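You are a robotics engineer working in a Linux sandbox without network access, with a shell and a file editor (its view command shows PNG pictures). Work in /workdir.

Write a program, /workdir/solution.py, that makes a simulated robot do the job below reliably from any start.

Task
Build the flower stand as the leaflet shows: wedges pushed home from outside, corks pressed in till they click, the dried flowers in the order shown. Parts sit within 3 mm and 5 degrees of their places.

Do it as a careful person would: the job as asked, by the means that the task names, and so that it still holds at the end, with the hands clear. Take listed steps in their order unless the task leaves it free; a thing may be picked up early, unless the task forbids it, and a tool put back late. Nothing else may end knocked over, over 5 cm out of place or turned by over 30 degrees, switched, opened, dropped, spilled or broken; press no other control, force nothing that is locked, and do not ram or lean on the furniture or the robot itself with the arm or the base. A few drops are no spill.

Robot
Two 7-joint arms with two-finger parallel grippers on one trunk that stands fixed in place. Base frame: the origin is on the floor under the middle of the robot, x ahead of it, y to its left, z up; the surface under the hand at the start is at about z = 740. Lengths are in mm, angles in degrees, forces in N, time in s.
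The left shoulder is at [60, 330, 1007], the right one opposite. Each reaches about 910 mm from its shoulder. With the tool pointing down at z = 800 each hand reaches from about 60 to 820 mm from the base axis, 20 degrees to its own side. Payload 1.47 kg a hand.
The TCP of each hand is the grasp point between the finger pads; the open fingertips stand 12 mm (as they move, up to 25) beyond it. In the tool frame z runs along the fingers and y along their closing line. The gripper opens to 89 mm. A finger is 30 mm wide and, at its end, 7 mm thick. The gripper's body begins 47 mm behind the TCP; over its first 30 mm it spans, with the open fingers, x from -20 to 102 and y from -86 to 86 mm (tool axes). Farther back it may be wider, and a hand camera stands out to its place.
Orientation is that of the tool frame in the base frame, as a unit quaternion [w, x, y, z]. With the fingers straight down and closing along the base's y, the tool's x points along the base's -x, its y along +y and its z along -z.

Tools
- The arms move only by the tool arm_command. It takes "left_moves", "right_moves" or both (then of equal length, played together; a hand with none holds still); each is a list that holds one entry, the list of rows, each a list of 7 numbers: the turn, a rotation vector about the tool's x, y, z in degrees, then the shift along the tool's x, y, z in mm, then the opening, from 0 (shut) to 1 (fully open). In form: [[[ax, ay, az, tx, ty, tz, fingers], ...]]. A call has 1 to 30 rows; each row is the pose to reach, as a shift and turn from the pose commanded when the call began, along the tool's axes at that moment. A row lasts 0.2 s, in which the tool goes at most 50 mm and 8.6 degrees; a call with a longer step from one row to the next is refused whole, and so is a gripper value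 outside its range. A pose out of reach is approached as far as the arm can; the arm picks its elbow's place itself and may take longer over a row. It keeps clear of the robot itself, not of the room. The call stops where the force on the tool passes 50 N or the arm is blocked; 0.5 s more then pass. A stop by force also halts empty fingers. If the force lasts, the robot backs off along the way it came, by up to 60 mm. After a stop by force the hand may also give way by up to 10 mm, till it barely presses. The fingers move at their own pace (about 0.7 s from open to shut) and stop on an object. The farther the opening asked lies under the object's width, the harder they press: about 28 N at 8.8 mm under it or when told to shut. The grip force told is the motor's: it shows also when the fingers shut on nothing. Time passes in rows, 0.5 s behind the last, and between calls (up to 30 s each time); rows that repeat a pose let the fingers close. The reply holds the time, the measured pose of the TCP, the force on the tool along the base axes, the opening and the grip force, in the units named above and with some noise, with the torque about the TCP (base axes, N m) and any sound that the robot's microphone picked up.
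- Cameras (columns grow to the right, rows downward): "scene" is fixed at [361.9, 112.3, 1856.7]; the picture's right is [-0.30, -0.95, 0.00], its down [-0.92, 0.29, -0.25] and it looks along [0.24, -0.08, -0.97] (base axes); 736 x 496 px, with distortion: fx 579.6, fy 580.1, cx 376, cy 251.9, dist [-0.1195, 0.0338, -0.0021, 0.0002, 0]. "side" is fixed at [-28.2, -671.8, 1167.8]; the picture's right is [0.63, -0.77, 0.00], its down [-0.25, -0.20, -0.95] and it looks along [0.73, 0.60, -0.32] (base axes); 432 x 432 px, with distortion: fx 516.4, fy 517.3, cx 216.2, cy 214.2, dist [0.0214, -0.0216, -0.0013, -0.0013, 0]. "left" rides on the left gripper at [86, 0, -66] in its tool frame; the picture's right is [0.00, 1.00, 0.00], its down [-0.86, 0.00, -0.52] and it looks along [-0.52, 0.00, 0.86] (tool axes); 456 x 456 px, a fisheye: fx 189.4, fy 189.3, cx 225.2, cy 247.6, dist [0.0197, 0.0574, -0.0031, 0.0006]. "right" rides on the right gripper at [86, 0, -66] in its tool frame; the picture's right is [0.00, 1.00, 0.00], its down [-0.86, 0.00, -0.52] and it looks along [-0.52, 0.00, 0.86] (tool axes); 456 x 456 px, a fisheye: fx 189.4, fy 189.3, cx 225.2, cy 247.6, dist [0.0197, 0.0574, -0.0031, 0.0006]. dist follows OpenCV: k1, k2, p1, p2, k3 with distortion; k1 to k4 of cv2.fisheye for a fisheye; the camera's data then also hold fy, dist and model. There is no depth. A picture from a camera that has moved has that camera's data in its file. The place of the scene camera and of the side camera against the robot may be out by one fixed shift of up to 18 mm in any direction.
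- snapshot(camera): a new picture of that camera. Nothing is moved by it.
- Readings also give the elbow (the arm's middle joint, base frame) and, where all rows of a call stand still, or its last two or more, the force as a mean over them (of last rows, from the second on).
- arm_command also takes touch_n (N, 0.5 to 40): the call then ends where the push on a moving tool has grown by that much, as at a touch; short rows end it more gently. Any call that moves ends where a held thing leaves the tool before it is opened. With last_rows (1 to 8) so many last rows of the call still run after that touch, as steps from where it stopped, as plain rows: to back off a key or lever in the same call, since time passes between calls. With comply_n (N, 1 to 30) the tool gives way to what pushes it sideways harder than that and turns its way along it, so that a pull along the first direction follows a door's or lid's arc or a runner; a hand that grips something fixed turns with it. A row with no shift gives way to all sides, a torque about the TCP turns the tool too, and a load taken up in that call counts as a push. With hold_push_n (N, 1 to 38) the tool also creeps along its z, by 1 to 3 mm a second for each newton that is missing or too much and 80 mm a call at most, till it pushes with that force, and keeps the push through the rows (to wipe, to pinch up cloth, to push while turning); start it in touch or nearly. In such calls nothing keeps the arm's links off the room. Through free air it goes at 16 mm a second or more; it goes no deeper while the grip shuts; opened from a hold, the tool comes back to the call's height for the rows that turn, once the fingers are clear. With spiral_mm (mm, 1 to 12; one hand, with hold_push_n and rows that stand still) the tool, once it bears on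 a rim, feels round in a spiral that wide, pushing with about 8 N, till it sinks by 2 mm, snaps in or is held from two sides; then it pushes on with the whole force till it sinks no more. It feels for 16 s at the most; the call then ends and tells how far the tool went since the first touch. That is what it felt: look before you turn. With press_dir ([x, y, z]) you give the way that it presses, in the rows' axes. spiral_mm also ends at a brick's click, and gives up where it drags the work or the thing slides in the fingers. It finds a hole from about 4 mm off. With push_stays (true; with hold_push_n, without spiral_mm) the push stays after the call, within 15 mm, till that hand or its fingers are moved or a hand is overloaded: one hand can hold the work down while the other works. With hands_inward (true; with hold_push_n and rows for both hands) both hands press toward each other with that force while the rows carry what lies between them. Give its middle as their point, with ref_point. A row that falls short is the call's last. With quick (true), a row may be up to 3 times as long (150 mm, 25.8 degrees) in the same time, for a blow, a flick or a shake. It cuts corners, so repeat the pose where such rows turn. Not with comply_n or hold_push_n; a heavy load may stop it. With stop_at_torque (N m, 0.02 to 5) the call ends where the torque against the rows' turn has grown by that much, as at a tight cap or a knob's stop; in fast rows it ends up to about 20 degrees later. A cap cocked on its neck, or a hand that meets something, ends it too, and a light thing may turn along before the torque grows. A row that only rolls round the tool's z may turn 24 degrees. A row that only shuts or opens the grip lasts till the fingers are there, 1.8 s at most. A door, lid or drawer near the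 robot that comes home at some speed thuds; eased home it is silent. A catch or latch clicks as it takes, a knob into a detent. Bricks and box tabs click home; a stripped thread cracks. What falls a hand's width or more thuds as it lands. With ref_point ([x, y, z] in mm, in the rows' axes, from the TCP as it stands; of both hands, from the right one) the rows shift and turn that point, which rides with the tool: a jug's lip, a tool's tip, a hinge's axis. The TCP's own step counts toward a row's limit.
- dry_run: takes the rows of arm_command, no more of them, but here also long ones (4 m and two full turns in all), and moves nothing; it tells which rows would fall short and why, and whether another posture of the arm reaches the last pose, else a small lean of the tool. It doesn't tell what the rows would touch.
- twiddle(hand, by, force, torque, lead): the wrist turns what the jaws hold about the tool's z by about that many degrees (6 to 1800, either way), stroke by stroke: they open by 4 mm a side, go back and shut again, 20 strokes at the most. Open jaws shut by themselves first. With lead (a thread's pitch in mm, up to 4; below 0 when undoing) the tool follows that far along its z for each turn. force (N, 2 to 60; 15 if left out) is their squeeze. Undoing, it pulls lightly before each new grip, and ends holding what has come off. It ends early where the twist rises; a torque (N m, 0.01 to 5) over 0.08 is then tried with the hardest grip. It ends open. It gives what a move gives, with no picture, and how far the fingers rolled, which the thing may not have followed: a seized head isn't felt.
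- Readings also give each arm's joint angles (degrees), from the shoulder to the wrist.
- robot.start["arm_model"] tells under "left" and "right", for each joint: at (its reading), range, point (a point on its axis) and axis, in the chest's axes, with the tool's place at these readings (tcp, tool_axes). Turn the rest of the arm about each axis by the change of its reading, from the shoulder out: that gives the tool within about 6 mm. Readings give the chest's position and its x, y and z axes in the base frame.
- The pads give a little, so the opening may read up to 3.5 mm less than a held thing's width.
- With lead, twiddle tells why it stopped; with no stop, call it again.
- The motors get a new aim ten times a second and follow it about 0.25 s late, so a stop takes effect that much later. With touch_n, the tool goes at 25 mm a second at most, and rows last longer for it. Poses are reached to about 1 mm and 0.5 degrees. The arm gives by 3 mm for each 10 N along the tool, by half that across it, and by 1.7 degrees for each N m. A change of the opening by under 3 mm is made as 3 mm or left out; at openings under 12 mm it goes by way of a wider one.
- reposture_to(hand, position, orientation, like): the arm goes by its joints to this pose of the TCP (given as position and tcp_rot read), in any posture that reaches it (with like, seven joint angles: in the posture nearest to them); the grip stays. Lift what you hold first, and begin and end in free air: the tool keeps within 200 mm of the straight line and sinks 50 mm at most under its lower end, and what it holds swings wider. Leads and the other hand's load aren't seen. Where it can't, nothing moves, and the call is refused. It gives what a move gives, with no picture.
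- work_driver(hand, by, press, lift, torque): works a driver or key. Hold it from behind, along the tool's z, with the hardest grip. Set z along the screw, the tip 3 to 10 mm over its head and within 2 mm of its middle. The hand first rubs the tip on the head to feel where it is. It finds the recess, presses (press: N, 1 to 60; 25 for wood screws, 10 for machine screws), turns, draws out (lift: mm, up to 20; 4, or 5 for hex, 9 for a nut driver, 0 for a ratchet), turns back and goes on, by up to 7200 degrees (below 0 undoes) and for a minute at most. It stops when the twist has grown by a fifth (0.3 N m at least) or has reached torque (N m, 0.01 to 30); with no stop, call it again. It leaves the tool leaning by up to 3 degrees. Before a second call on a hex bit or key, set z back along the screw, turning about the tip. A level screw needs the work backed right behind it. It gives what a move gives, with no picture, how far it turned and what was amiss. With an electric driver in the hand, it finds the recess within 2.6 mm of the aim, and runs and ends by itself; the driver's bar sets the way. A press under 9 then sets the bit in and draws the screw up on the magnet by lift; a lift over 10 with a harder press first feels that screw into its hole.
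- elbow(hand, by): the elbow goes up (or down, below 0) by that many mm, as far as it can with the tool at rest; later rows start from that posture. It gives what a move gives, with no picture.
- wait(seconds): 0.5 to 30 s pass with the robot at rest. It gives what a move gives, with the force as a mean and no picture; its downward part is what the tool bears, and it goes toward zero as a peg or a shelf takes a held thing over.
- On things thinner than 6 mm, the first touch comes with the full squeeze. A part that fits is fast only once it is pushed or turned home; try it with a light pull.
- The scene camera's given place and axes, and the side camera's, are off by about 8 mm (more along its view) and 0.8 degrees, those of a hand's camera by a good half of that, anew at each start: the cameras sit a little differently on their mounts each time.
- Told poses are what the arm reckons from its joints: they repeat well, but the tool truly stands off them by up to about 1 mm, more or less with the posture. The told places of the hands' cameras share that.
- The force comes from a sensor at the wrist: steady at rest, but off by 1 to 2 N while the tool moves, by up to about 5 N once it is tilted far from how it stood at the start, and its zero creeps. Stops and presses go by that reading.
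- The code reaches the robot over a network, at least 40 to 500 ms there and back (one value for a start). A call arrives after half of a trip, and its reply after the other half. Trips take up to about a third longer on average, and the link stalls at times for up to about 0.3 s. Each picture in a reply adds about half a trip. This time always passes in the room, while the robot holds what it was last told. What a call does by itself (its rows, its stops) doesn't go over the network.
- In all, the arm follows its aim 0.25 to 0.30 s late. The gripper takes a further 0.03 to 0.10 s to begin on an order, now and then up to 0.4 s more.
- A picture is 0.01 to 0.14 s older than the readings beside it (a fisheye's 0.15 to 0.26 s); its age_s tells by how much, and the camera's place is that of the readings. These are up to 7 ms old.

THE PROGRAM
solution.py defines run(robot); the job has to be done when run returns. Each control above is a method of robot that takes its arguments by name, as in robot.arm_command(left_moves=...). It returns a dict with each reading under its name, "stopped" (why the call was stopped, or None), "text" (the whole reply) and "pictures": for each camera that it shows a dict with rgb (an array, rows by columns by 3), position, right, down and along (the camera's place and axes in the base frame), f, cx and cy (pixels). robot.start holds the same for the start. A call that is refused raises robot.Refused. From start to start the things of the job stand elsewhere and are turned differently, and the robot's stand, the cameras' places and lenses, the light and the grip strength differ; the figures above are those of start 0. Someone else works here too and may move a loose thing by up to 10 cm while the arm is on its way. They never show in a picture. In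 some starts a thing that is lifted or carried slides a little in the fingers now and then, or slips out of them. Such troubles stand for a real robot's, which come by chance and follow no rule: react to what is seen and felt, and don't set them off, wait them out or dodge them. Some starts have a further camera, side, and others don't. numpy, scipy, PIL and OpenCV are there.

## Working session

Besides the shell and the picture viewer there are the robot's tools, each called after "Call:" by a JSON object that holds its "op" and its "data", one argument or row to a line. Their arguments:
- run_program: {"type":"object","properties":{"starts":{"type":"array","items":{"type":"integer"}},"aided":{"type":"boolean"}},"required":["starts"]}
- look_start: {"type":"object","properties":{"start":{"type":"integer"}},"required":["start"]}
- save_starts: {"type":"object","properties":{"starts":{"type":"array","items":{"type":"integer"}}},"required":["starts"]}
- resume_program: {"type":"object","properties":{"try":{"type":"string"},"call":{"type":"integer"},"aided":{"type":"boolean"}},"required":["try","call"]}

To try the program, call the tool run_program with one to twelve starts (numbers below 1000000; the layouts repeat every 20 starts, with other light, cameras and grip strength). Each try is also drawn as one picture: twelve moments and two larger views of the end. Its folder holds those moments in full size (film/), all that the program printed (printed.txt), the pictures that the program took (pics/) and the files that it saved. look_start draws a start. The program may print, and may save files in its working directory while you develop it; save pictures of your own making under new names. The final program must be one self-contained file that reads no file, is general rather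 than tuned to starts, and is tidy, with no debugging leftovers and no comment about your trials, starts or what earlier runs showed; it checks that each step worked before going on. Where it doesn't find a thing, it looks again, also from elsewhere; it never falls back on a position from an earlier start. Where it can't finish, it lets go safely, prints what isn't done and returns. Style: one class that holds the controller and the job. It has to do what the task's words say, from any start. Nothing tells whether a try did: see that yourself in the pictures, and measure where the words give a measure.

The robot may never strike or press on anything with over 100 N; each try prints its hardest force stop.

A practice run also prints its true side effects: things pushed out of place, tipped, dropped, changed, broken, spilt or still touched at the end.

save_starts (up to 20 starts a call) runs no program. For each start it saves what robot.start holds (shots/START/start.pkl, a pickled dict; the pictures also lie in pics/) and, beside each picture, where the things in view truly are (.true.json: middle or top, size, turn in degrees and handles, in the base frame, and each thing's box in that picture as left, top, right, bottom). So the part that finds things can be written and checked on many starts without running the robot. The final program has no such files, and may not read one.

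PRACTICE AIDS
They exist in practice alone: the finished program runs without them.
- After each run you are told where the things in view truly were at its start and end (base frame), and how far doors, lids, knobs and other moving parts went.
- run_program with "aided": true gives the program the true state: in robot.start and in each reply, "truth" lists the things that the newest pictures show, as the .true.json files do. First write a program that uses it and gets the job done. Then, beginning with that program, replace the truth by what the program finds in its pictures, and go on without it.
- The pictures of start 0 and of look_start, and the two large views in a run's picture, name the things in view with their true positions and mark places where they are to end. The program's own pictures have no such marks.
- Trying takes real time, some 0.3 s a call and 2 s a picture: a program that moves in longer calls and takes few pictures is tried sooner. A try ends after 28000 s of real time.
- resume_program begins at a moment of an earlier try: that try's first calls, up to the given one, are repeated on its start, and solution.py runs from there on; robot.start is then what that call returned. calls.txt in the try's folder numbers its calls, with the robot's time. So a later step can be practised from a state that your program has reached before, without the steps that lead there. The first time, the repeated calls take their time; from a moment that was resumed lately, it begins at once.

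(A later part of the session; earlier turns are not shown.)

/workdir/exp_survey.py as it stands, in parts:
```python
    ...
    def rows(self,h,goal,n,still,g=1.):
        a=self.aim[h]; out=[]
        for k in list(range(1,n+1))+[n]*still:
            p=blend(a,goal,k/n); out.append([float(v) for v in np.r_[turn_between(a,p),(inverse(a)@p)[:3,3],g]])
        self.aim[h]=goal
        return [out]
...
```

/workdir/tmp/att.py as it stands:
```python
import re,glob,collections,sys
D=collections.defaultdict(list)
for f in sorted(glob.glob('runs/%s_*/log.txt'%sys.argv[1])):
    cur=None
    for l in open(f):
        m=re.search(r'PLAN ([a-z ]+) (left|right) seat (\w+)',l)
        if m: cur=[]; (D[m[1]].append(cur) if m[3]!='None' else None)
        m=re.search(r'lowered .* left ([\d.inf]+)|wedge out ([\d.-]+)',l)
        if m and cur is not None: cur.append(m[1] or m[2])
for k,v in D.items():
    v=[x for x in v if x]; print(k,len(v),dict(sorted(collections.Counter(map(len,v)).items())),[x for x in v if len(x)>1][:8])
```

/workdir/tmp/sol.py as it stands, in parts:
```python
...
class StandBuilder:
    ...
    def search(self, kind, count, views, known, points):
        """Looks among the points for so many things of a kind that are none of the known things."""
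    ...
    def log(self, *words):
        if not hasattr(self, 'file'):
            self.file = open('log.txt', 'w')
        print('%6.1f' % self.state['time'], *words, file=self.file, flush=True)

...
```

```bash
cd /workdir; cat > tmp/fl.py <<'E'
import re,glob,sys,collections
out=collections.defaultdict(list)
for f in sorted(glob.glob('runs/00[89]_start*/log.txt')+glob.glob('runs/01?_start*/log.txt')):
    L=open(f).read().split('\n'); tag=re.search(r'(\d+)_start(\d+)',f); tag=tag[1][1:]+'/'+tag[2]
    for i,l in enumerate(L):
        m=re.search(r'PLAN (lavender|billy button|globe amaranth|bunny tail) (\w+) seat (\w+) cost \S+ grasp (\d+)',l)
        if not m: continue
        j=i+1
        while j<len(L) and 'PLAN' not in L[j] and ' check ' not in L[j]: j+=1
        B=L[i+1:j]; W=[(re.search(r'rows(\d+)',x),re.search(r' w (\S+)',x)[1]) for x in B if ' w ' in x and '#' in x and 'look' not in x]
        k=[n for n,(r,w) in enumerate(W) if float(w)<8]
        if not k: continue
        e=[re.search(r'ERR\[(\S+ \S+ \S+)',x) for x in B if 'confirm' in x and 'ERR' in x]
        out[m[1]].append('%s g%s %s>%s rel %s dz %s'%(tag,m[4],W[k[0]][1],W[k[1]][1] if len(k)>1 else '',','.join(w for r,w in W[k[-1]+1:k[-1]+4]),e[0][1].split()[2] if e else ''))
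for k in out:
    print(k)
    print(' | '.join(out[k]) if k=='bunny tail' else collections.Counter(x.split()[2] for x in out[k]))
E
python3 tmp/fl.py; sed -n 352,368p runs/011_start62/calls.txt | cut -c1-250
```

```text
bunny tail
08/25 g0 2.4>2.4 rel  dz -0.0 | 08/25 g6 2.4>2.4 rel 16.1,16.1,16.1 dz  | 09/29 g2 2.7>2.4 rel 15.9,88.5,88.5 dz -0.6 | 09/29 g4 2.4>2.4 rel 14.4,16.8,20.1 dz 0.6 | 09/36 g2 2.4>2.4 rel 14.4,17.2,20.0 dz -0.7 | 09/44 g2 2.5>2.5 rel 12.7,16.7,20.7 dz -0.5 | 09/50 g2 2.8>2.5 rel 13.3,16.4,20.5 dz -0.8 | 10/41 g2 2.8>2.4 rel 14.4,16.8,20.8 dz -0.7 | 10/43 g2 2.8>2.4 rel 14.4,16.8,20.0 dz -0.4 | 10/45 g2 2.8>2.8 rel 16.1,88.9,88.9 dz -0.5 | 10/45 g4 2.8>2.8 rel 13.6,16.8,20.3 dz 0.1 | 10/46 g2 2.8>2.8 rel 16.0,88.8,88.8 dz -0.5 | 10/46 g5 2.8>2.5 rel 14.5,16.8,19.5 dz 0.1 | 10/47 g2 2.6>2.3 rel 14.9,16.8,20.1 dz -0.2 | 10/49 g2 2.6>2.3 rel 15.8,88.8,88.8 dz -0.5 | 10/49 g4 2.3>2.3 rel 14.5,16.8,20.1 dz 0.1 | 10/53 g2 2.3>2.3 rel 14.4,16.8,20.3 dz -0.5 | 10/71 g2 2.8>2.5 rel 12.7,16.7,20.1 dz -0.2 | 11/61 g2 2.8>2.4 rel 14.0,16.8,19.6 dz -0.4 | 11/62 g2 2.9>2.6 rel 14.4,15.4,19.5 dz -0.2 | 11/63 g2 2.8>2.4 rel 14.4,17.2,20.0 dz -0.5 | 11/68 g2 2.8>2.5 rel 13.7,16.5,20.4 dz -0.2 | 11/72 g2 2.3>2.3 rel 14.5,16.8,20.0 dz -0.3 | 11/73 g2 2.4>2.4 rel 12.8,16.8,20.8 dz -0.6 | 11/74 g2 2.8>2.4 rel 13.6,16.8,20.4 dz -0.6 | 11/75 g2 2.4>2.4 rel 14.4,17.2,20.4 dz -0.5 | 11/76 g2 2.3>2.3 rel 14.0,16.8,19.9 dz -0.6 | 11/77 g2 2.3>2.3 rel 12.9,16.3,20.5 dz -0.3 | 11/78 g2 2.9>2.3 rel 14.3,17.2,20.0 dz -0.7 | 11/79 g2 2.8>2.8 rel 13.6,16.3,20.5 dz -0.8
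globe amaranth
Counter({'2.4>2.4': 6, '2.8>2.4': 5, '2.8>2.5': 3, '2.3>2.3': 3, '2.7>2.3': 2, '2.8>2.3': 2, '2.9>2.3': 1, '2.7>2.4': 1, '2.9>2.5': 1, '2.8>2.8': 1, '2.5>2.5': 1, '2.6>2.3': 1, '2.6>2.6': 1, '2.9>2.4': 1, '2.9>2.9': 1})
lavender
Counter({'2.8>2.8': 14, '2.7>2.7': 11, '2.9>2.9': 7, '2.7>': 7, '2.8>': 7, '0.0>0.0': 7, '0.0>2.8': 2, '3.3>2.7': 1, '3.3>2.6': 1, '2.6>2.6': 1, '3.2>2.8': 1})
billy button
Counter({'2.8>2.4': 6, '2.8>2.5': 3, '2.8>2.8': 3, '2.3>2.3': 3, '2.7>2.4': 1, '2.9>2.9': 1, '2.6>2.3': 1, '2.6>2.6': 1, '2.7>2.3': 1, '2.5>2.5': 1, '2.9>2.6': 1, '2.9>2.4': 1, '2.7>2.7': 1, '2.9>2.3': 1})
352 728.2 s arm_command
353 728.3 s snapshot
354 731.6 s arm_command
355 732.6 s arm_command
356 734.3 s arm_command
357 738.3 s arm_command
358 738.4 s snapshot
359 740.0 s arm_command
360 740.1 s snapshot
361 742.4 s arm_command
362 743.6 s arm_command
363 747.9 s arm_command
364 749.0 s arm_command
365 750.4 s arm_command
366 751.3 s arm_command
367 753.6 s arm_command
368 753.7 s snapshot
```

```bash
cd /workdir; for r in 001 002 003 004 005 006 007 008 009 010; do d=$(ls -d runs/${r}_* | head -1); echo "$d $(ls -d runs/${r}_* | wc -l) $(grep -c 'linspace(12' $d/solution.py) flowers lowered: $(cat runs/${r}_*/log.txt 2>/dev/null | grep -cE 'lowered (lav|bil|glo|bun)')"; done; sed -i 's/if k==.bunny tail. else/if k in sys.argv else/' tmp/fl.py; python3 tmp/fl.py lavender | grep -A1 ^lavender | tr '|' '\n' | grep -v "88\.\|0.0>" | awk '{print $5}' | tr '\n' ' '; echo;  python3 tmp/fl.py "globe amaranth" | grep -A1 ^globe | tr '|' '\n' | grep -v "88\.\|0.0>" | awk '{print $5}' | tr '\n' ' '; grep -rn -i "flower\|stem" NOTES* notes* 2>/dev/null | head
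```

```text
 0  flowers lowered: 0
runs/002_start0 1 0 flowers lowered: 0
runs/003_start0 1 0 flowers lowered: 0
runs/004_start0 3 0 flowers lowered: 0
runs/005_start0 12 0 flowers lowered: 0
runs/006_start0 3 0 flowers lowered: 0
runs/007_start0 6 0 flowers lowered: 0
runs/008_start120 12 1 flowers lowered: 0
runs/009_start21 12 1 flowers lowered: 16
runs/010_start41 12 1 flowers lowered: 40
 15.9,15.9,15.9 dz dz dz dz dz dz dz dz 16.0,16.0,16.0 dz 12.3,15.3,15.3 dz dz dz dz dz dz dz dz dz 16.1,16.1,16.1 dz 12.4,15.2,15.2 dz 16.0,16.0,16.0 12.3,15.2,15.2 12.4,15.5,15.5 12.5,15.3,18.1 12.2,15.0,15.0 12.5,15.2,15.2 12.5,15.2,15.2 12.5,15.2,15.2 12.5,15.3,15.3 12.5,15.4,15.4 12.4,15.2,15.2 12.4,15.2,15.2 12.5,15.2,15.2 12.8,15.2,15.2 dz dz dz 16.0,16.0,16.0 12.5,15.2,15.2 12.5,15.2,15.2 12.5,15.1,15.1 12.4,15.2,15.2 
 15.9,15.9,15.9 12.0,15.9,20.7 12.0,16.0,21.2 12.0,16.0,21.3 15.5,15.5,20.5 dz 14.8,17.6,20.8 14.0,17.2,20.9 11.9,16.1,21.3 15.2,17.5,21.2 14.5,17.2,21.1 15.8,15.8,15.8 11.9,15.8,21.1 12.1,16.0,21.1 12.1,16.1,21.1 12.0,16.0,21.1 12.2,16.0,21.1 12.0,16.0,21.2 14.8,17.6,21.3 12.0,16.1,21.2 12.0,16.0,20.8 14.4,17.6,21.2 14.8,17.2,21.1 12.1,16.0,21.1 12.2,16.0,21.3 12.0,16.1,21.3 12.0,16.1,21.2 ls: cannot access 'runs/001_*': No such file or directory
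ls: cannot access 'runs/001_*': No such file or directory
grep: /solution.py: No such file or directory
```

```bash
cd /workdir; W=200 ./lg.py 11 79 395 545 q;  W=200 ./lg.py 11 79 1120 1200 q
```

```text
405 pinched 29.9
 k43 sight 0.65 0.64 moved 0.4 plin 0.83/112 pale 0.80/255 dark 0.37/126 post 0.38/58 post 0.49/63 wedg 0.59/74 wedg 0.35/25
 sight plinth (471.3 69.1 751.3) y-97 t0L ERR[1.3 -0.9 0.3 y0 t0] | wedge (476.0 -40.8 840.8) y-97 t0 ERR[2.0 -2.8 0.8 y1 t0]
 check wedg 0.59/-0.19
409 k44 sight 0.70 0.68 moved 1.2 plin 0.70/75 pale 0.83/219 dark 0.53/50 post 0.43/64 post 0.55/35 wedg 0.29/19 wedg 0.63/68
 sight plinth (471.1 70.2 751.6) y-97 t0L ERR[1.1 0.2 0.6 y-0 t0] | wedge (475.5 -38.9 840.7) y-98 t1 ERR[1.5 -0.9 0.7 y0 t1]
 check wedg 0.63/-0.03
 pinch out 0.2
421 pinched 29.7
 k45 sight 0.71 0.69 moved 0.5 plin 0.72/74 pale 0.80/198 dark 0.62/47 post 0.47/56 post 0.55/34 wedg 0.25/19 wedg 0.65/68
 sight plinth (470.7 70.0 751.5) y-97 t0L ERR[0.7 0.0 0.5 y-0 t0] | wedge (474.9 -39.6 840.4) y-97 t1 ERR[0.9 -0.6 0.4 y0 t1]
 check wedg 0.65/-0.03
 PLAN tube right seat 2 cost 0.6 grasp 2 [595. -282. 794.]
430 k46 confirm tube edges 0.41 fill 0.60 moved 5.8
 confirm tube (597.2 -287.9 794.0) y139 t0L ERR[-0.8 -0.9 0.0 y0 t0]
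 SETBACK the tube is not where it was
448 k47 search tube 126 110 [598.5 -287.9 794.] fill 0.91 edges 0.45 True
 inspect tube (598.5 -287.9 794.0) y138 t0L ERR[0.5 -0.9 0.0 y0 t0]
 PLAN tube right seat 2 cost 1.0 grasp 6 [598. -288. 794.]
458 k48 confirm tube edges 0.47 fill 0.58 moved 0.1
 confirm tube (598.5 -288.1 794.0) y-64 t0L ERR[0.5 -1.1 0.0 y0 t0]
469 k49 slid 0.41 0.55 [-1.8 2.4 -1.] [0.3 -0.7 -0.]
 sight 0.62 0.61 moved 0.9 plin 0.54/96 pale 0.80/225 dark 0.44/61 post 0.42/54 post 0.48/48 wedg 0.38/20 wedg 0.59/63 tube 0.41/60
 sight plinth (471.1 69.2 751.4) y-97 t0L ERR[1.1 -0.8 0.4 y-0 t0] | tube (485.4 45.6 885.4) y-37 t0L ERR[1.4 -0.4 0.4 y0 t0]
475 lowered tube left 2.4 [0. 0. 0.]
478 k50 sight 0.61 0.59 moved 0.4 plin 0.56/130 pale 0.80/232 dark 0.41/119 post 0.45/61 post 0.44/60 tube 0.45/38 wedg 0.54/30 wedg 0.58/64
 sight plinth (470.8 69.1 751.3) y-97 t0L ERR[0.8 -0.9 0.3 y-0 t0] | wedge (475.2 -40.3 840.5) y-97 t0 ERR[1.2 -1.3 0.5 y-0 t0]
 check tube 0.45/0.07
 PLAN tube right seat 1 cost 1.3 grasp 2 [745. -293. 786.]
486 k51 confirm tube edges 0.39 fill 0.45 moved 0.8
 confirm tube (744.7 -294.1 786.0) y-42 t0L ERR[0.7 -1.1 0.0 y0 t0]
500 k52 slid 0.52 0.55 [-0.1 -0.2 0.1] [-0.1 -0.3 -0.]
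 sight 0.73 0.70 moved 0.4 plin 0.82/130 pale 0.81/142 post 0.37/27 tube 0.36/22 wedg 0.48/32 tube 0.52/55
 sight plinth (471.1 69.1 751.2) y-97 t0L ERR[1.1 -0.9 0.2 y-0 t0] | tube (491.1 89.9 886.8) y-82 t0L ERR[1.1 -1.1 -0.2 y0 t0]
505 lowered tube left 2.9 [0. 0. 0.]
508 k53 sight 0.69 0.67 moved 0.4 plin 0.81/128 pale 0.80/179 post 0.43/32 post 0.53/24 tube 0.38/23 tube 0.31/39 wedg 0.28/25 wedg 0.47/32
 sight plinth (470.9 69.4 751.3) y-97 t0L ERR[0.9 -0.6 0.3 y-0 t0] | wedge (475.3 -38.8 840.5) y-97 t0 ERR[1.3 0.2 0.5 y-0 t0]
 check tube 0.31/0.03
 PLAN tube right seat 0 cost 1.5 grasp 0 [635. -199. 794.]
513 k54 confirm tube edges 0.43 fill 0.39 moved 4.0
 confirm tube (637.9 -202.3 794.0) y45 t0L ERR[1.9 -0.3 0.0 y0 t0]
 SETBACK the tube is not where it was
527 k55 search tube 79 60 [637.1 -203.4 794.] fill 0.89 edges 0.43 True
 inspect tube (637.1 -203.4 794.0) y141 t0L ERR[1.1 -1.4 -0.0 y0 t0]
 PLAN tube right seat 0 cost 2.0 grasp 4 [635. -142. 794.]
535 k56 confirm tube edges 0.04 fill 0.15 moved 1.7
 confirm tube (636.6 -141.9 794.0) y-157 t0L ERR[1.6 4.1 -0.0 y0 t0]
 SETBACK the tube is not where it was
1122 k104 sight 0.48 0.45 moved 1.1 plin 0.71/24 pale 0.47/41 dark 0.29/11 post 0.37/13 lave 0.45/50 bill 0.51/39 glob 0.26/6 tube 0.19/6 cork 0.52/29 cork 0.34/23 wedg 0.19/11 bunn 0.10/34
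 sight plinth (467.9 70.5 751.0) y-98 t0L ERR[-2.1 -1.5 -0.0 y-1 t0] | bunny tail (479.2 2.1 955.4) y-142 t0 ERR[0.2 0.1 -0.6 y0 t-1]
1124 k105 sight 0.48 0.45 moved 1.7 plin 0.70/24 pale 0.45/41 dark 0.41/11 post 0.38/13 lave 0.45/50 bill 0.50/40 glob 0.21/5 tube 0.13/6 cork 0.50/29 cork 0.42/26 wedg 0.20/12 bunn 0.09/34
 sight plinth (466.3 70.3 751.0) y-98 t0L ERR[-3.7 -1.7 -0.0 y-1 t0] | bunny tail (475.8 2.7 955.2) y-143 t0 ERR[-0.2 0.7 -0.8 y0 t-1]
1130 lowered bunny tail left 0.5 [0. 0. 0.]
1136 k106 sight 0.52 0.52 moved 3.2 plin 0.61/37 pale 0.66/81 dark 0.45/33 post 0.26/10 post 0.44/25 lave 0.59/49 bill 0.44/46 glob 0.43/46 bunn 0.13/45 tube 0.16/14 tube 0.30/14 tube 0.19/16 tube 0.15/11 
 sight plinth (469.3 69.4 751.1) y-97 t0L ERR[-0.7 -2.6 0.1 y-0 t0] | wedge (473.5 -39.3 840.3) y-97 t0 ERR[-0.5 -1.3 0.3 y-0 t0]
 check bunn 0.13/0.20
 PLAN sign right seat 0 cost 5.8 grasp 3 [500. -171. 763.]
1154 k107 confirm sign edges 0.17 fill 0.48 moved 2.2
 confirm sign (499.0 -169.2 762.7) y-90 t0L ERR[-1.0 7.8 -0.3 y-1 t0]
 SETBACK the sign is not where it was
1170 k108 inspect sign (500.4 -171.4 762.7) y-90 t0L ERR[0.4 5.6 -0.3 y-1 t0]
 PLAN sign left seat 0 cost 6.9 grasp 2 [500. -171. 763.]
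1184 k109 confirm sign edges 0.17 fill 0.66 moved 2.4
 confirm sign (498.2 -172.2 762.7) y-91 t0L ERR[-1.8 4.8 -0.3 y-2 t0]
 SETBACK the sign is not where it was
 SETBACK debug time limit
1195 END cpu 148
```

```bash
cd /workdir; cat tmp/tr.py; ./py tmp/tr.py 11 79 "slate sign" 1 60 | awk '{k=$3 $4 $5 $6; if (k!=l) print; l=k}' | head -20;  W=200 ./lg.py 11 79 545 905 q | grep -vE "^ *sight (plinth|0)|slid|^[0-9]* k[0-9]* sight" | cut -c1-190
```

```text
"""tr.py run start name k0 k1: truth of things with that name over kept moments"""
from replay import *
run,s,name,k0,k1=int(sys.argv[1]),int(sys.argv[2]),sys.argv[3],int(sys.argv[4]),int(sys.argv[5])
for n,k in kept(run,s).K.items():
    if k0<=n<=k1:
        T={}
        for v in k['views']:
            for t in v['truth']:
                if name in t['name']: T[tuple(t['centre'])]='%s y%d t%d'%(t['centre'],t['yaw'],t['tilt'])
        print(n,k['tag'],'%.0f'%k['state']['time'],' | '.join(T.values()))
1 survey 34 [500.0, -170.0, 763.0] y-90 t0
2 confirm 49 [500.0, -170.0, 763.0] y-90 t0
3 sight 58 [500.0, -170.0, 763.0] y-90 t0
4 sight 64 [500.0, -170.0, 763.0] y-90 t0
5 sight 75 [500.0, -170.0, 763.0] y-90 t0
6 sight 87 [500.0, -170.0, 763.0] y-90 t0
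7 confirm 93 [500.0, -170.0, 763.0] y-90 t0
8 sight 110 [500.0, -170.0, 763.0] y-90 t0
9 sight 116 [500.0, -170.0, 763.0] y-90 t0
10 sight 118 [500.0, -170.0, 763.0] y-90 t0
11 sight 130 [500.0, -170.0, 763.0] y-90 t0
12 confirm 134 [500.0, -170.0, 763.0] y-90 t0
13 sight 147 [500.0, -170.0, 763.0] y-90 t0
14 sight 154 [500.0, -170.0, 763.0] y-90 t0
15 sight 164 [500.0, -170.0, 763.0] y-90 t0
16 inspect 180 [500.0, -170.0, 763.0] y-90 t0
17 confirm 184 [500.0, -170.0, 763.0] y-90 t0
18 sight 198 [500.0, -170.0, 763.0] y-90 t0
19 sight 202 [500.0, -170.0, 763.0] y-90 t0
20 sight 211 [500.0, -170.0, 763.0] y-90 t0
556 k57 search tube 100 54 [635.3 -148. 794.] fill 0.90 edges 0.42 True
 inspect tube (635.3 -148.0 794.0) y-12 t0L ERR[0.3 -2.0 0.0 y0 t0]
 PLAN tube right seat 0 cost 2.4 grasp 2 [637. -203. 794.]
562 k58 confirm tube edges 0.40 fill 0.50 moved 0.6
 confirm tube (637.0 -202.8 794.0) y-130 t0L ERR[1.0 -0.8 0.0 y0 t0]
579 lowered tube left 2.6 [0. 0. 0.]
 check tube 0.34/-0.12
 PLAN tube right seat 3 cost 2.5 grasp 4 [635. -148. 794.]
586 k61 confirm tube edges 0.38 fill 0.25 moved 0.8
 confirm tube (634.5 -148.0 794.0) y180 t0L ERR[-0.5 -2.0 0.0 y0 t0]
604 lowered tube left 2.8 [0. 0. 0.]
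 check tube 0.27/-0.61
621 k64 search cork 323 225 [455.8 -70.8 752.6] fill 0.95 edges 0.52 True
 inspect cork (455.8 -70.8 752.6) y174 t62L
 PLAN cork right seat 3 cost 1.5 grasp 2 [566. -199. 760.]
636 k65 confirm cork edges 0.70 fill 0.82 moved 5.3
 confirm cork (566.9 -203.9 760.5) y149 t0L
 SETBACK the cork is not where it was
649 k66 search cork 267 95 [566.9 -205.2 760.5] fill 0.97 edges 0.52 True
 inspect cork (566.9 -205.2 760.5) y-153 t0L
 PLAN cork right seat 3 cost 1.3 grasp 2 [567. -205. 760.]
663 k67 confirm cork edges 0.66 fill 0.76 moved 0.2
 confirm cork (567.1 -205.3 760.5) y-65 t0L
677 lowered cork left 5.2 [0. 0. 0.]
 check cork 0.46/0.76
 check cork 0.44/0.84
693 pressed 38 True
 PLAN cork right seat 2 cost 2.5 grasp 8 [584. -54. 758.]
702 k71 confirm cork edges 0.54 fill 0.77 moved 5.8
 confirm cork (583.3 -59.8 758.5) y126 t0L
 SETBACK the cork is not where it was
719 k72 search cork 239 207 [582.9 -60.6 758.5] fill 0.97 edges 0.52 True
 inspect cork (582.9 -60.6 758.5) y130 t0L
 PLAN cork right seat 0 cost 4.3 grasp 8 [583. -61. 759.]
729 k73 confirm cork edges 0.61 fill 0.83 moved 0.3
 confirm cork (582.9 -60.8 758.5) y-159 t0L
751 lowered cork left 4.2 [0. 0. 0.]
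 check cork 0.52/0.87
 check cork 0.43/0.83
767 pressed 27 True
 PLAN cork right seat 2 cost 4.3 grasp 11 [537. -35. 750.]
775 k77 confirm cork edges 0.61 fill 0.81 moved 0.8
 confirm cork (537.6 -35.7 750.5) y-0 t0L
793 lowered cork left 4.1 [0. 0. 0.]
 check cork 0.58/0.83
 check cork 0.52/0.85
810 pressed 38 True
 way out cork 475 [inf inf] []
 PLAN cork left seat 1 cost inf grasp 0 [456. -71. 753.]
 SETBACK no way was found to move the cork
835 k81 search cork 387 221 [455.7 -70.9 752.6] fill 0.96 edges 0.53 True
 inspect cork (455.7 -70.9 752.6) y174 t62L
 way out cork 466 [inf inf] []
 PLAN cork left seat 1 cost inf grasp 0 [456. -71. 753.]
 SETBACK no way was found to move the cork
858 k82 search cork 483 225 [455.6 -71. 752.6] fill 0.94 edges 0.53 True
 inspect cork (455.6 -71.0 752.6) y175 t62L
 way out cork 480 [inf inf] []
 PLAN cork left seat 1 cost inf grasp 0 [456. -71. 753.]
 SETBACK no way was found to move the cork
880 k83 search cork 385 225 [455.6 -70.4 752.6] fill 0.97 edges 0.54 True
 inspect cork (455.6 -70.4 752.6) y175 t62L
 way out cork 499 [inf inf] []
 PLAN cork left seat 1 cost inf grasp 0 [456. -70. 753.]
 SETBACK no way was found to move the cork
901 k84 search cork 363 209 [455.6 -70.9 752.6] fill 0.94 edges 0.54 True
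 inspect cork (455.6 -70.9 752.6) y173 t62L
 way out cork 451 [22.7 21.8] []
 PLAN cork right seat None cost 49.5 grasp 24 loose [456. -71. 753.] park [620. 4. 752.]
```

```bash
cd /workdir; ./py tmp/tr.py 11 79 "slate sign" 20 60 | awk '{k=$4 $5 $6 $7; if (k!=l) print; l=k}' | head; grep -E "drag|survey " runs/011_start79/log.txt | cut -c1-1800 | sed 's/ERR\[[^]]*\]//g'; cat replay.py | head -80
```

```text
20 sight 211 [500.0, -170.0, 763.0] y-90 t0
35 sight 373 [500.0, -177.0, 763.0] y-89 t0
  33.9   survey plinth (656.2 94.6 751.1) y166 t0L  | pale rail (625.7 351.9 762.5) y168 t1  | dark rail (642.9 434.9 763.5) y-12 t1L  | rail tray (625.4 351.8 753.9) y-12 t1L | parts tray (600.6 -170.6 763.2) y0 t0L | post (622.6 292.8 802.0) y21 t0L  | post (732.8 258.9 802.0) y4 t0L  | lavender (702.0 -197.5 829.5) y0 t2  | billy button (701.6 -85.5 819.2) y0 t2  | globe amaranth (701.8 -253.7 819.6) y0 t2  | bunny tail (701.9 -141.5 825.6) y0 t2  | tube (595.5 -282.3 794.0) y85 t0L  | tube (744.9 -293.4 786.0) y-75 t0L  | tube (635.2 -199.4 794.0) y-68 t0L  | tube (635.0 -142.0 794.0) y-68 t0L  | cork (537.1 -35.1 750.5) y-107 t0L | cork (584.3 -54.1 758.5) y116 t0L | cork (454.8 -70.4 752.6) y175 t62L | cork (565.7 -198.8 760.5) y-118 t0L | wedge (451.5 -166.6 743.0) y-68 t90L  | wedge (497.5 -219.6 758.0) y168 t0L  | sign (500.4 -170.8 762.7) y-90 t0L 
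  64.5 drag right [656.  94.] 166 [484. 106.] -99
 116.2 drag left [489. 110.] -102 [472.  89.] -96
"""rebuilds the builder's state at a kept moment of a real run"""
import sys,os,pickle,glob,re,types,json,copy,functools
os.environ['OMP_NUM_THREADS']=os.environ['OPENBLAS_NUM_THREADS']='1'
sys.path.insert(0,'/workdir')
import numpy as np,cv2,build
cv2.setNumThreads(1)
np.set_printoptions(suppress=True,linewidth=200,precision=2)
S=types.ModuleType('S'); src=build.build(); open('/workdir/tmp/sol.py','w').write(src); exec(compile(src,'/workdir/tmp/sol.py','exec'),S.__dict__)
globals().update({k:v for k,v in vars(S).items() if not k.startswith('_')})
from cam import tile,grid
from dev import overlay
NAMES={'plinth': 'stand plinth', 'post': 'stepped post', 'tube': 'glass tube', 'sign': 'slate sign', **{f: f + ' stem' for f in FLOWERS}}
@functools.lru_cache(None)
def kept(run,s):
    d=f'/workdir/runs/{run:03d}_start{s}'; f=open(d+'/kept.pkl','rb'); K={}
    while True:
        try: k=pickle.load(f); K[k['n']]=k
        except Exception: break
    calls=[int(m) for m in re.findall(r'#(\d+) look',open(d+'/log.txt').read())]
    pics=sorted([p for p in glob.glob(d+'/pics/*.png') if not os.path.basename(p).startswith('000')],key=lambda p:int(os.path.basename(p).split('_')[0]))
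    return Record(dir=d,K=K,pics=dict(zip(calls,pics)),n=(len(calls),len(pics)))
def starts(run): return sorted(int(d.split('start')[1]) for d in glob.glob(f'/workdir/runs/{run:03d}_start*'))
@functools.lru_cache(None)
def start0(l): return pickle.load(open(f'/workdir/shots/{l}/start.pkl','rb'))
class Quiet(StandBuilder):
    verbose=False
    def log(s,*a):
        s.lines.append(' '.join(map(str,a)))
        if s.verbose: print(*a)
    def keep(s,tag,views,**k): s.truth=[t for v in views for t in v.truth]
def restore(run,s,n,cls=Quiet):
    R=kept(run,s); k=R.K[n]; b=cls(Record(start=start0(s%20))); b.lines=[]
    b.mounts,b.whites=dict(k['mounts']),dict(k['whites']); b.breadth=list(k.get('breadth') or [y for t in k['things'] if t['pose'] is not None for y in carry(t['pose'],SHAPES[t['kind']].corners)[:,1]]); views=[]; b.edge=k.get('edge') or (452. if s%20 in (2,10,17) else 400.)
    for v in k['views']:
        p=R.pics[v['call']] if v['call'] else f"{R.dir}/pics/000_{v['hand']}.png"; h=v['hand']
        b.state={h+'_position':v['tool'][:3,3],h+'_tcp_rot':np.roll(Rotation.from_matrix(v['tool'][:3,:3]).as_quat(),1),h+'_grip_width':v['width']}
        w=b.take_view(h,dict(v['lens'],rgb=cv2.imread(p)[...,::-1].copy())); w.truth=v['truth']; w.call=v['call']; views.append(w)
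    b.state=k['state']; b.openings=dict(k['openings'])
    for t,o in zip(b.things,k['things']): vars(t).update(copy.deepcopy(o))
    if k['load']:
        l=k['load']; b.load=Record(**{'handicap':0,**l,'thing':b.things[l['thing']],'grasp':Record(**l['grasp'])})
    b.truth=[t for v in views for t in v.truth]
    return b,views,k
def centre(t): c=t.shape.corners; return carry(t.pose,(c.min(0)+c.max(0))/2)
def true_of(b,t):
    T=[x for x in b.truth if x['name']==NAMES.get(t.kind,t.kind)]
    return min(T,key=lambda x:norm(centre(t)-x['centre'])) if T else None
def show(b,v,things=None,at=None,r=110,size=456,plain=False):
    things=b.known() if things is None else things
    E=[] if plain else [b.visible_edges(v,t,b.known(t)) for t in things]; E=[e for e in E if len(e.chosen)]
    for e in E: b.measure_edges(e,1.5,e.thing.kind=='tube')
    return overlay(b,v,E,size/456,None if at is None else (b.project(v,np.asarray(at,float)),r),size)
def save(ims,cols=3,name='o'):
    h=max(i.shape[0] for i in ims); w=max(i.shape[1] for i in ims); rows=(len(ims)+cols-1)//cols; o=np.zeros((rows*h,min(cols,len(ims))*w,3),np.uint8)
    for k,i in enumerate(ims): o[k//cols*h:k//cols*h+i.shape[0],k%cols*w:k%cols*w+i.shape[1]]=i
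    cv2.imwrite(f'/workdir/tmp/{name}.png',o)
def label(im,t): cv2.putText(im,str(t),(4,16),0,.5,(0,0,0),3); cv2.putText(im,str(t),(4,16),0,.5,(255,255,255),1); return im
def logstate(run,s,t):
    """joints and widths of both hands as last logged before time t"""
    out={}
    for l in open(f'/workdir/runs/{run:03d}_start{s}/log.txt'):
        m=re.match(r'\s*([\d.]+)\s+#(\d+) ([lr]) (\w+).*?J \[([^\]]*)\].* w ([\d.]+)',l)
        if m and float(m[1])<=t: out[HANDS[m[3]=='r']]=(np.array(m[5].split(),float),float(m[6]))
    return out
def put(b,h,q,w):
    T=b.tool_poses(h,q[None])[0]; b.state=dict(b.state,**{h+'_position':T[:3,3],h+'_tcp_rot':np.roll(Rotation.from_matrix(T[:3,:3]).as_quat(),1),h+'_grip_width':w,h+'_joint angles':q})
```

```bash
cd /workdir; W=170 ./lg.py 11 79 240 380 | grep -vE "^ *sight plinth|slid" | cut -c1-170
```

```text
243 #122 r r14 [494.9 -240.9 857.6] l13 w 88.8
246 #123 r r13 [505. -232.5 839.] l25 w 88.8
#124Lr  k22 search wedge 66 61 [498.2 -220.1 759.] fill 0.44 edges 0.59 False
 inspect wedge (498.2 -220.1 759.0) y167 t0 ERR[1.2 -1.1 1.0 y0 t0]
 PLAN wedge right seat 0 cost 5.3 grasp 0 [498. -220. 759.]
251 #125 r r13 [481. -216.4 842.] l0 w 15.6
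#126Lr  k23 confirm wedge edges 0.66 fill 0.49 moved 0.4
 confirm wedge (498.5 -220.3 758.8) y167 t0 ERR[1.5 -1.3 0.8 y0 t0]
255 #127 r r13 t3 [480.6 -216.4 781.4] l0 w 15.6 TOUCH13
256 #128 r r1 [480.5 -216.4 781.4] l0 w 6.4
258 #129 r r5 [480.5 -216.3 826.6] l0 w 6.4
263 #130 r r23 [472.5 -69.5 864.4] l0 w 6.0
 sight 0.68 0.69 moved 1.5 plin 0.73/50 pale 0.72/90 post 0.55/40 wedg 0.65/35
265 #132 r r1 [475.2 -70.6 866.] l0 w 6.0
 sight 0.74 0.71 moved 0.1 plin 0.74/49 pale 0.73/90 post 0.55/40 wedg 0.70/37
266 #134 r r3 [475.3 -64.9 865.1] l0 w 6.0
268 #135 r r6 t5 [477.1 -43.3 863.8] l0 w 6.0
 sight 0.71 0.71 0.51 0.48 0.48 0.47 0.47 0.48 0.68 moved 0.6 plin 0.78/57 pale 0.72/113 post 0.59/59 wedg 0.24/11
 wedge out 7.2 rise 0.0 [0. 0.]
271 #137 r r7 [477.5 -43.5 923.8] l0 w 16.1
#138Lr  k27 sight 0.74 0.72 moved 0.4 plin 0.69/119 pale 0.81/134 post 0.46/25 wedg 0.58/31
 check wedg 0.58/-0.01
276 #139 r r18 [479.8 -21.6 909.3] l0 w 58.0
#140Lr  k28 sight 0.64 0.62 moved 0.7 plin 0.50/78 pale 0.75/224 dark 0.45/59 post 0.54/49 post 0.59/36 wedg 0.55/62
 check wedg 0.55/-0.01
 pinch out 7.9
279 #141 r r8 t4 [479.5 -21.5 869.2] l0 w 58.0
285 #142 r r1 [479.5 -21.6 869.5] l0 w 29.9
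287 #143 r r7 [479.2 -21.9 929.5] l0 w 58.0
 pinched 29.9
#144Lr  k29 sight 0.67 0.65 moved 0.5 plin 0.65/118 pale 0.76/201 dark 0.44/48 post 0.44/47 post 0.56/35 wedg 0.62/75
 check wedg 0.62/-0.08
 way out wedge 1687 [3.4] []
 PLAN wedge left seat None cost 31.3 grasp 68 loose [452. -167. 743.] park [439. -152. 740.]
302 #145 r r21 [259.2 -458.5 1081.9] l0 w 58.0
306 #146 l r17 [526. 90. 1013.5] l7 w 21.6
310 #147 l r17 [438.6 -185.1 826.7] l0 w 21.6
#148Ll  k30 confirm wedge edges 0.67 fill 0.34 moved 1.3
 confirm wedge (450.7 -166.3 743.1) y-69 t90L ERR[-0.3 -0.3 0.1 y0 t0]
314 #149 l r13 t3 [438.4 -183.8 765.8] l0 w 21.6
314 #150 l r1 t2 [438.4 -184. 765.4] l0 w 21.6
316 #151 l r1 [438.4 -184. 765.4] l0 w 14.0
317 #152 l r5 [437.8 -183.6 810.2] l0 w 14.0
318 #153 l r1 [437.9 -183.6 810.] l0 w 14.0
320 #154 l repost [429.6 -118.7 804.3] l45 w 14.0
323 #155 l repost [420.9 -145.6 896.6] l82 w 14.0
324 #156 l r5 [420.7 -146.6 795.7] l82 w 14.0
326 #157 l r6 t3 [420.9 -147. 771.9] l82 w 14.0 TOUCH6
329 #158 l r7 [361.7 -149.4 780.4] l82 w 22.1
332 #159 l r13 [361. -148.5 1080.2] l82 w 22.1
334 #160 l repost [490.5 192.8 1067.9] l54 w 22.1
336 #161 l repost [387.2 409.6 1065.] l27 w 22.1
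338 #162 l repost [259.1 459.3 1079.5] l0 w 22.1
339 #163 r r1 [259.2 -458.5 1081.8] l0 w 88.8
341 #164 r repost [405.3 -276.1 987.] l17 w 88.8
343 #165 r repost [437.8 -174.3 832.] l25 w 88.8
#166Lr 348 #167 r r17 [456.1 -162.9 831.8] l25 w 88.8
#168Lr 354 #169 r r24 [444.8 -177. 831.5] l0 w 88.8
#170Lr  k31 search wedge 61 53 [440.4 -159. 750.] fill 0.59 edges 0.66 True
 inspect wedge (440.4 -159.0 750.0) y93 t0L ERR[1.4 -1.0 0.0 y0 t0]
 PLAN wedge right seat 1 cost 2.7 grasp 6 [440. -159. 750.]
358 #171 r r7 [440.5 -159. 830.1] l15 w 15.6
#172Lr  k32 confirm wedge edges 0.71 fill 0.56 moved 0.8
 confirm wedge (441.1 -158.5 750.1) y93 t0L ERR[2.1 -0.5 0.1 y-0 t0]
361 #173 r r13 t3 [440.3 -143.1 771.6] l15 w 15.6
362 #174 r r1 [440.5 -143.1 771.6] l15 w 6.4
364 #175 r r5 [440.3 -143.3 817.] l15 w 6.0
369 #176 r r20 [509.5 244.7 862.6] l15 w 6.0
#177Lr  k33 sight skipped 26
#178Lr  k34 sight skipped 26
370 #179 r r1 [509.4 244.7 862.9] l15 w 6.0
372 #180 r r3 [508.7 238.7 864.4] l15 F [0.9, 1.6, 0.3] w 6.0
373 #181 r r6 t5 [506. 218.3 862.5] l15 F [0.6, 3.4, 0.5] w 6.0
 sight 0.13 0.17 0.24 0.26 0.31 0.50 0.50 0.35 0.07 moved 22.2 plin 0.55/31 post 0.02/1 wedg 0.11/4
 wedge out 30.3 rise 0.0 [0. 0.]
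375 #183 r r1 [507.6 219.7 861.9] l15 w 6.4
#184Lr  k36 sight skipped 28
#185Lr  k37 sight skipped 28
376 #186 r r1 [507.4 220.1 862.1] l15 w 6.4
377 #187 r r1 [508.5 222.5 863.3] l15 w 6.4
#188Lr  k38 sight skipped 27
#189Lr  k39 sight skipped 27
379 #190 r r1 [508.5 222.5 863.6] l15 w 6.4
```

View /workdir/runs/011_start79/film.png

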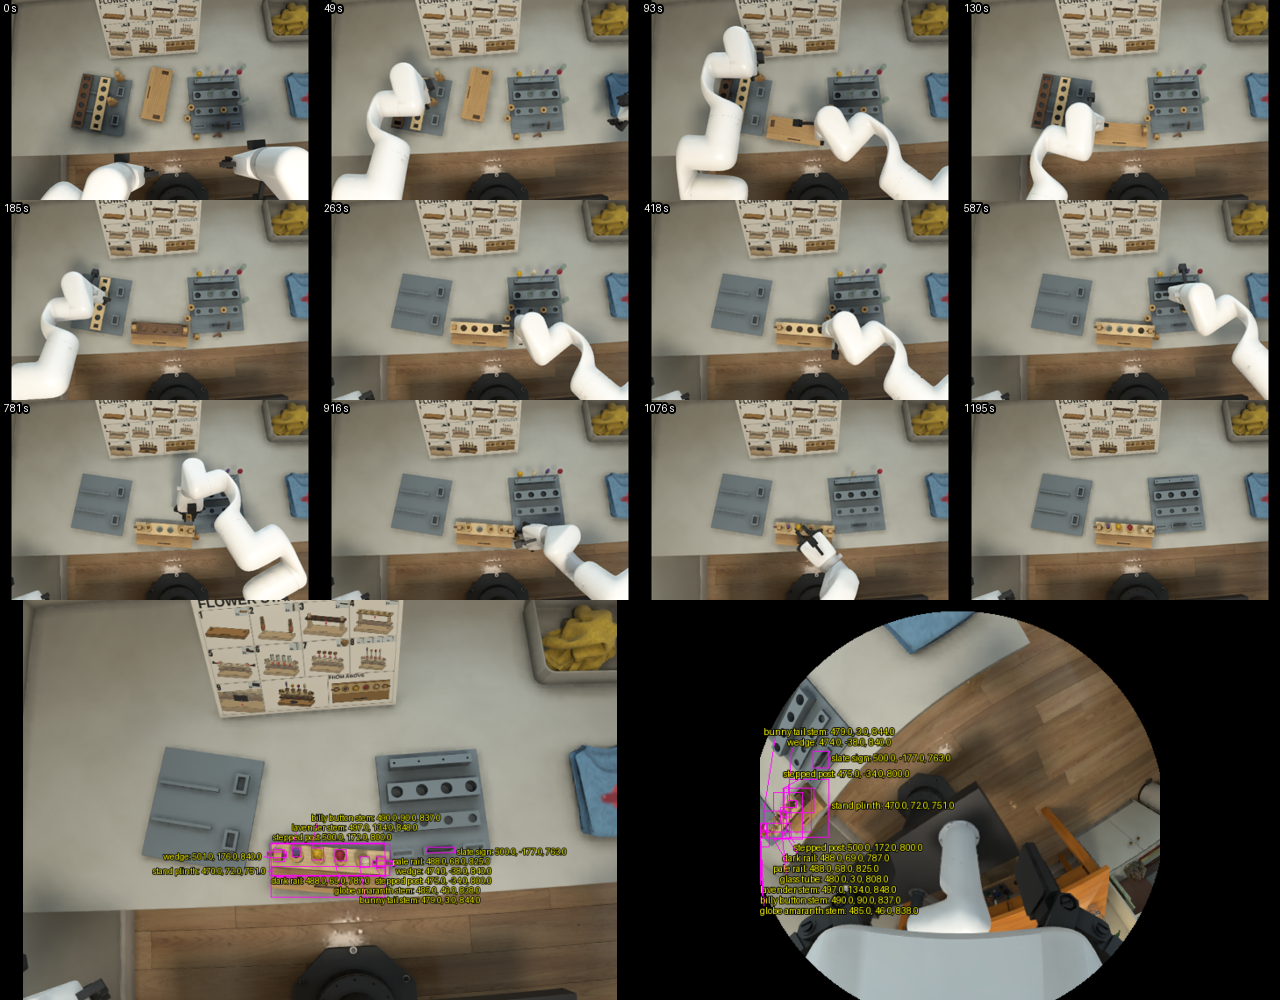

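```bash
cd /workdir; ./py tmp/att.py 011; echo 68; W=150 ./lg.py 11 68 118 160 | cut -c1-170; echo 77; W=150 ./lg.py 11 77 205 275 | cut -c1-170
```

```text
post 24 {1: 15, 2: 7, 3: 1, 4: 1} [['19.1', '3.4'], ['19.1', '6.0'], ['18.5', '5.0'], ['18.8', '17.4', '2.6'], ['18.0', '17.7', '7.7', '7.0'], ['18.7', '2.3'], ['19.8', '3.5'], ['20.0', '6.6']]
dark rail 12 {1: 8, 2: 4} [['inf', '2.4'], ['inf', '2.1'], ['inf', '3.3'], ['inf', '5.4']]
pale rail 12 {1: 9, 2: 2, 3: 1} [['inf', '3.7'], ['inf', 'inf', '5.1'], ['inf', '2.4']]
wedge 24 {1: 18, 2: 4, 3: 2} [['15.8', '7.1'], ['20.6', '7.3'], ['29.1', '18.9', '6.7'], ['13.3', '6.5'], ['33.6', '33.3', '3.8'], ['30.3', '7.4']]
tube 48 {1: 48} []
cork 49 {1: 45, 2: 3, 8: 1} [['12.2', '6.7'], ['10.4', '10.5', '10.9', '10.5', '10.5', '9.6', '11.1', '11.0'], ['13.1', '5.5'], ['13.6', '5.9']]
lavender 12 {1: 12} []
billy button 12 {1: 12} []
globe amaranth 12 {1: 12} []
bunny tail 12 {1: 12} []
sign 11 {1: 4, 2: 7} [['13.0', '5.7'], ['12.5', '2.6'], ['12.4', '2.8'], ['13.0', '6.5'], ['13.3', '6.6'], ['12.7', '3.4'], ['14.1', '6.0']]
68
119 #52 l r3 [557.8 -38.4 869.5] l0 w 16.0
121 #53 l r5 t5 [558.2 -38.2 850.6] l1 w 16.0 TOUCH5
 lowered post left 3.3 [0. 0. 0.]
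124 #54 l r7 [558.5 -37.4 910.7] l1 w 30.5
#55Ll  k9 sight 0.62 0.60 moved 0.7 plin 0.80/188 post 0.60/86 post 0.31/115
 sight plinth (508.6 55.6 751.2) y-72 t0L ERR[-0.4 -0.4 0.2 y0 t0] | post (558.7 -37.8 800.2) y-72 t0L ERR[-0.3 0.2 0.2 y-1 t0]
 check post 0.31/0.73
 PLAN dark rail left seat 0 cost 2.0 grasp 4 [562. 458. 761.]
130 #56 l r18 [539.8 457.7 836.2] l15 w 60.5
#57Ll  k10 confirm dark rail edges 0.81 fill 0.47 moved 1.0
 confirm dark rail (561.4 457.1 761.2) y-179 t0L ERR[-0.6 -0.9 0.2 y-0 t0]
134 #58 l r14 t3 [555.1 456.3 778.5] l15 w 60.5
135 #59 l r1 [555. 456.5 778.8] l15 w 47.9
137 #60 l r5 [554.9 456.5 823.3] l15 w 0.0 stopped in row 5 (left hand): the held thing left the tool; the commanded pose is now the measured one
 SETBACK the dark rail slipped out of the fingers
139 #61 l r1 [555.1 456.7 823.7] l15 w 88.8
141 #62 l repost [560.7 451.3 836.3] l25 w 88.8
#63Ll 147 #64 l r21 [541.1 456.6 833.6] l0 w 88.8
#65Ll 153 #66 l r24 [557.3 460.2 835.9] l25 w 88.8
#67Ll  k11 laid out dark rail fill 0.62 edges 0.76
 inspect dark rail (561.4 455.8 761.1) y1 t0L ERR[0.4 -0.2 0.1 y-0 t0]
 PLAN dark rail left seat 0 cost 2.8 grasp 4 [561. 456. 761.]
77
207 #99 r r7 [631.7 -20.4 911.7] l0 w 28.5
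#100Lr  k15 sight 0.65 0.63 moved 3.8 plin 0.69/185 post 0.59/110 post 0.60/85
 sight plinth (562.8 58.2 751.5) y-58 t0L ERR[-1.2 1.2 0.5 y-0 t0] | post (523.7 156.4 800.6) y-58 t0L ERR[-0.3 1.4 0.6 y1 t0]
 check post 0.59/0.74
 PLAN dark rail left seat 0 cost 2.2 grasp 4 [650. 426. 761.]
212 #101 l r18 [629.1 426. 836.5] l15 w 60.0
#102Ll  k16 confirm dark rail edges 0.79 fill 0.50 moved 1.5
 confirm dark rail (649.4 424.4 760.9) y180 t0L ERR[-0.6 -0.6 -0.1 y-0 t0]
215 #103 l r13 t3 [643.5 423.9 778.3] l15 w 60.0
217 #104 l r1 [643.5 423.8 778.3] l15 w 47.9
218 #105 l r5 [644. 423.9 823.8] l15 w 47.9
224 #106 r r24 [259. -458.2 1081.2] l0 w 28.5
228 #107 l r19 [574.5 73.3 885.4] l15 w 47.9
230 #108 l r3 [625.8 104.7 884.8] l15 w 47.9
#109Ll  k17 slid 0.62 0.63 [0.1 -0.3 0.2] [0.1 -0.3 -0.]
 sight 0.66 0.64 moved 1.5 plin 0.79/71 post 0.58/115 post 0.20/5 dark 0.62/163
 sight plinth (562.7 57.0 750.9) y-58 t0L ERR[-1.3 -0.0 -0.1 y-0 t0] | dark rail (628.6 98.7 867.1) y121 t0L ERR[-0.4 -1.3 -0.9 y0 t0]
231 #110 l r3 [573.8 73.4 886.4] l15 w 47.9
232 #111 l r3 [575.6 71.9 879.6] l15 w 47.9
234 #112 l r2 t4 [575.4 72.1 870.3] l15 w 47.9
237 #113 l r14 t5 [575.1 72.9 804.3] l15 w 47.9 TOUCH14
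 lowered dark rail left 2.8 [0. 0. 0.]
239 #114 l r7 [566.6 86. 862.] l15 w 59.7
#115Ll  k18 sight 0.66 0.64 moved 0.8 plin 0.81/128 dark 0.52/203 post 0.69/92 post 0.61/46
 sight plinth (563.5 57.0 750.9) y-58 t0L ERR[-0.5 -0.0 -0.1 y-0 t0] | post (524.3 154.9 799.9) y-58 t0L ERR[0.3 -0.1 -0.1 y-0 t0]
 check dark 0.52/0.29
 PLAN pale rail left seat 0 cost 0.7 grasp 4 [650. 341. 761.]
243 #116 l r12 [628.6 341.3 836.2] l15 w 59.7
#117Ll  k19 confirm pale rail edges 0.89 fill 0.48 moved 1.5
 confirm pale rail (649.7 339.3 761.2) y180 t0L ERR[-0.3 -0.7 0.2 y-0 t0]
246 #118 l r13 t3 [644. 339.2 778.3] l15 w 59.7
248 #119 l r1 [643.9 339.2 778.] l15 w 47.9
249 #120 l r5 [644.3 339.3 823.6] l15 w 7.6 stopped in row 5 (left hand): the held thing left the tool; the commanded pose is now the measured one
 SETBACK the pale rail has turned in the fingers
 PLAN pale rail left seat 0 cost 70.5 grasp 28 [650. 339. 807.]
256 #121 l r16 [575.5 71.2 884.9] l15 w 0.0
 SETBACK the pale rail slipped out of the fingers
262 #122 l r24 [598.5 66.3 877.4] l0 w 88.9
#123Ll 263 #124 l r1 [598.4 66.3 877.5] l0 w 88.9
266 #125 l repost [563.1 79.2 876.7] l0 w 88.9
#126Ll 271 #127 l r18 [582.5 69.7 880.6] l25 w 88.9
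#128Ll  k20 search pale rail 20 20 [608. 249.8 819.1] fill 0.56 edges 0.41 False
 inspect pale rail (608.0 249.8 819.1) y6 t17 ERR[-42.0 -89.2 58.1 y6 t17]
```

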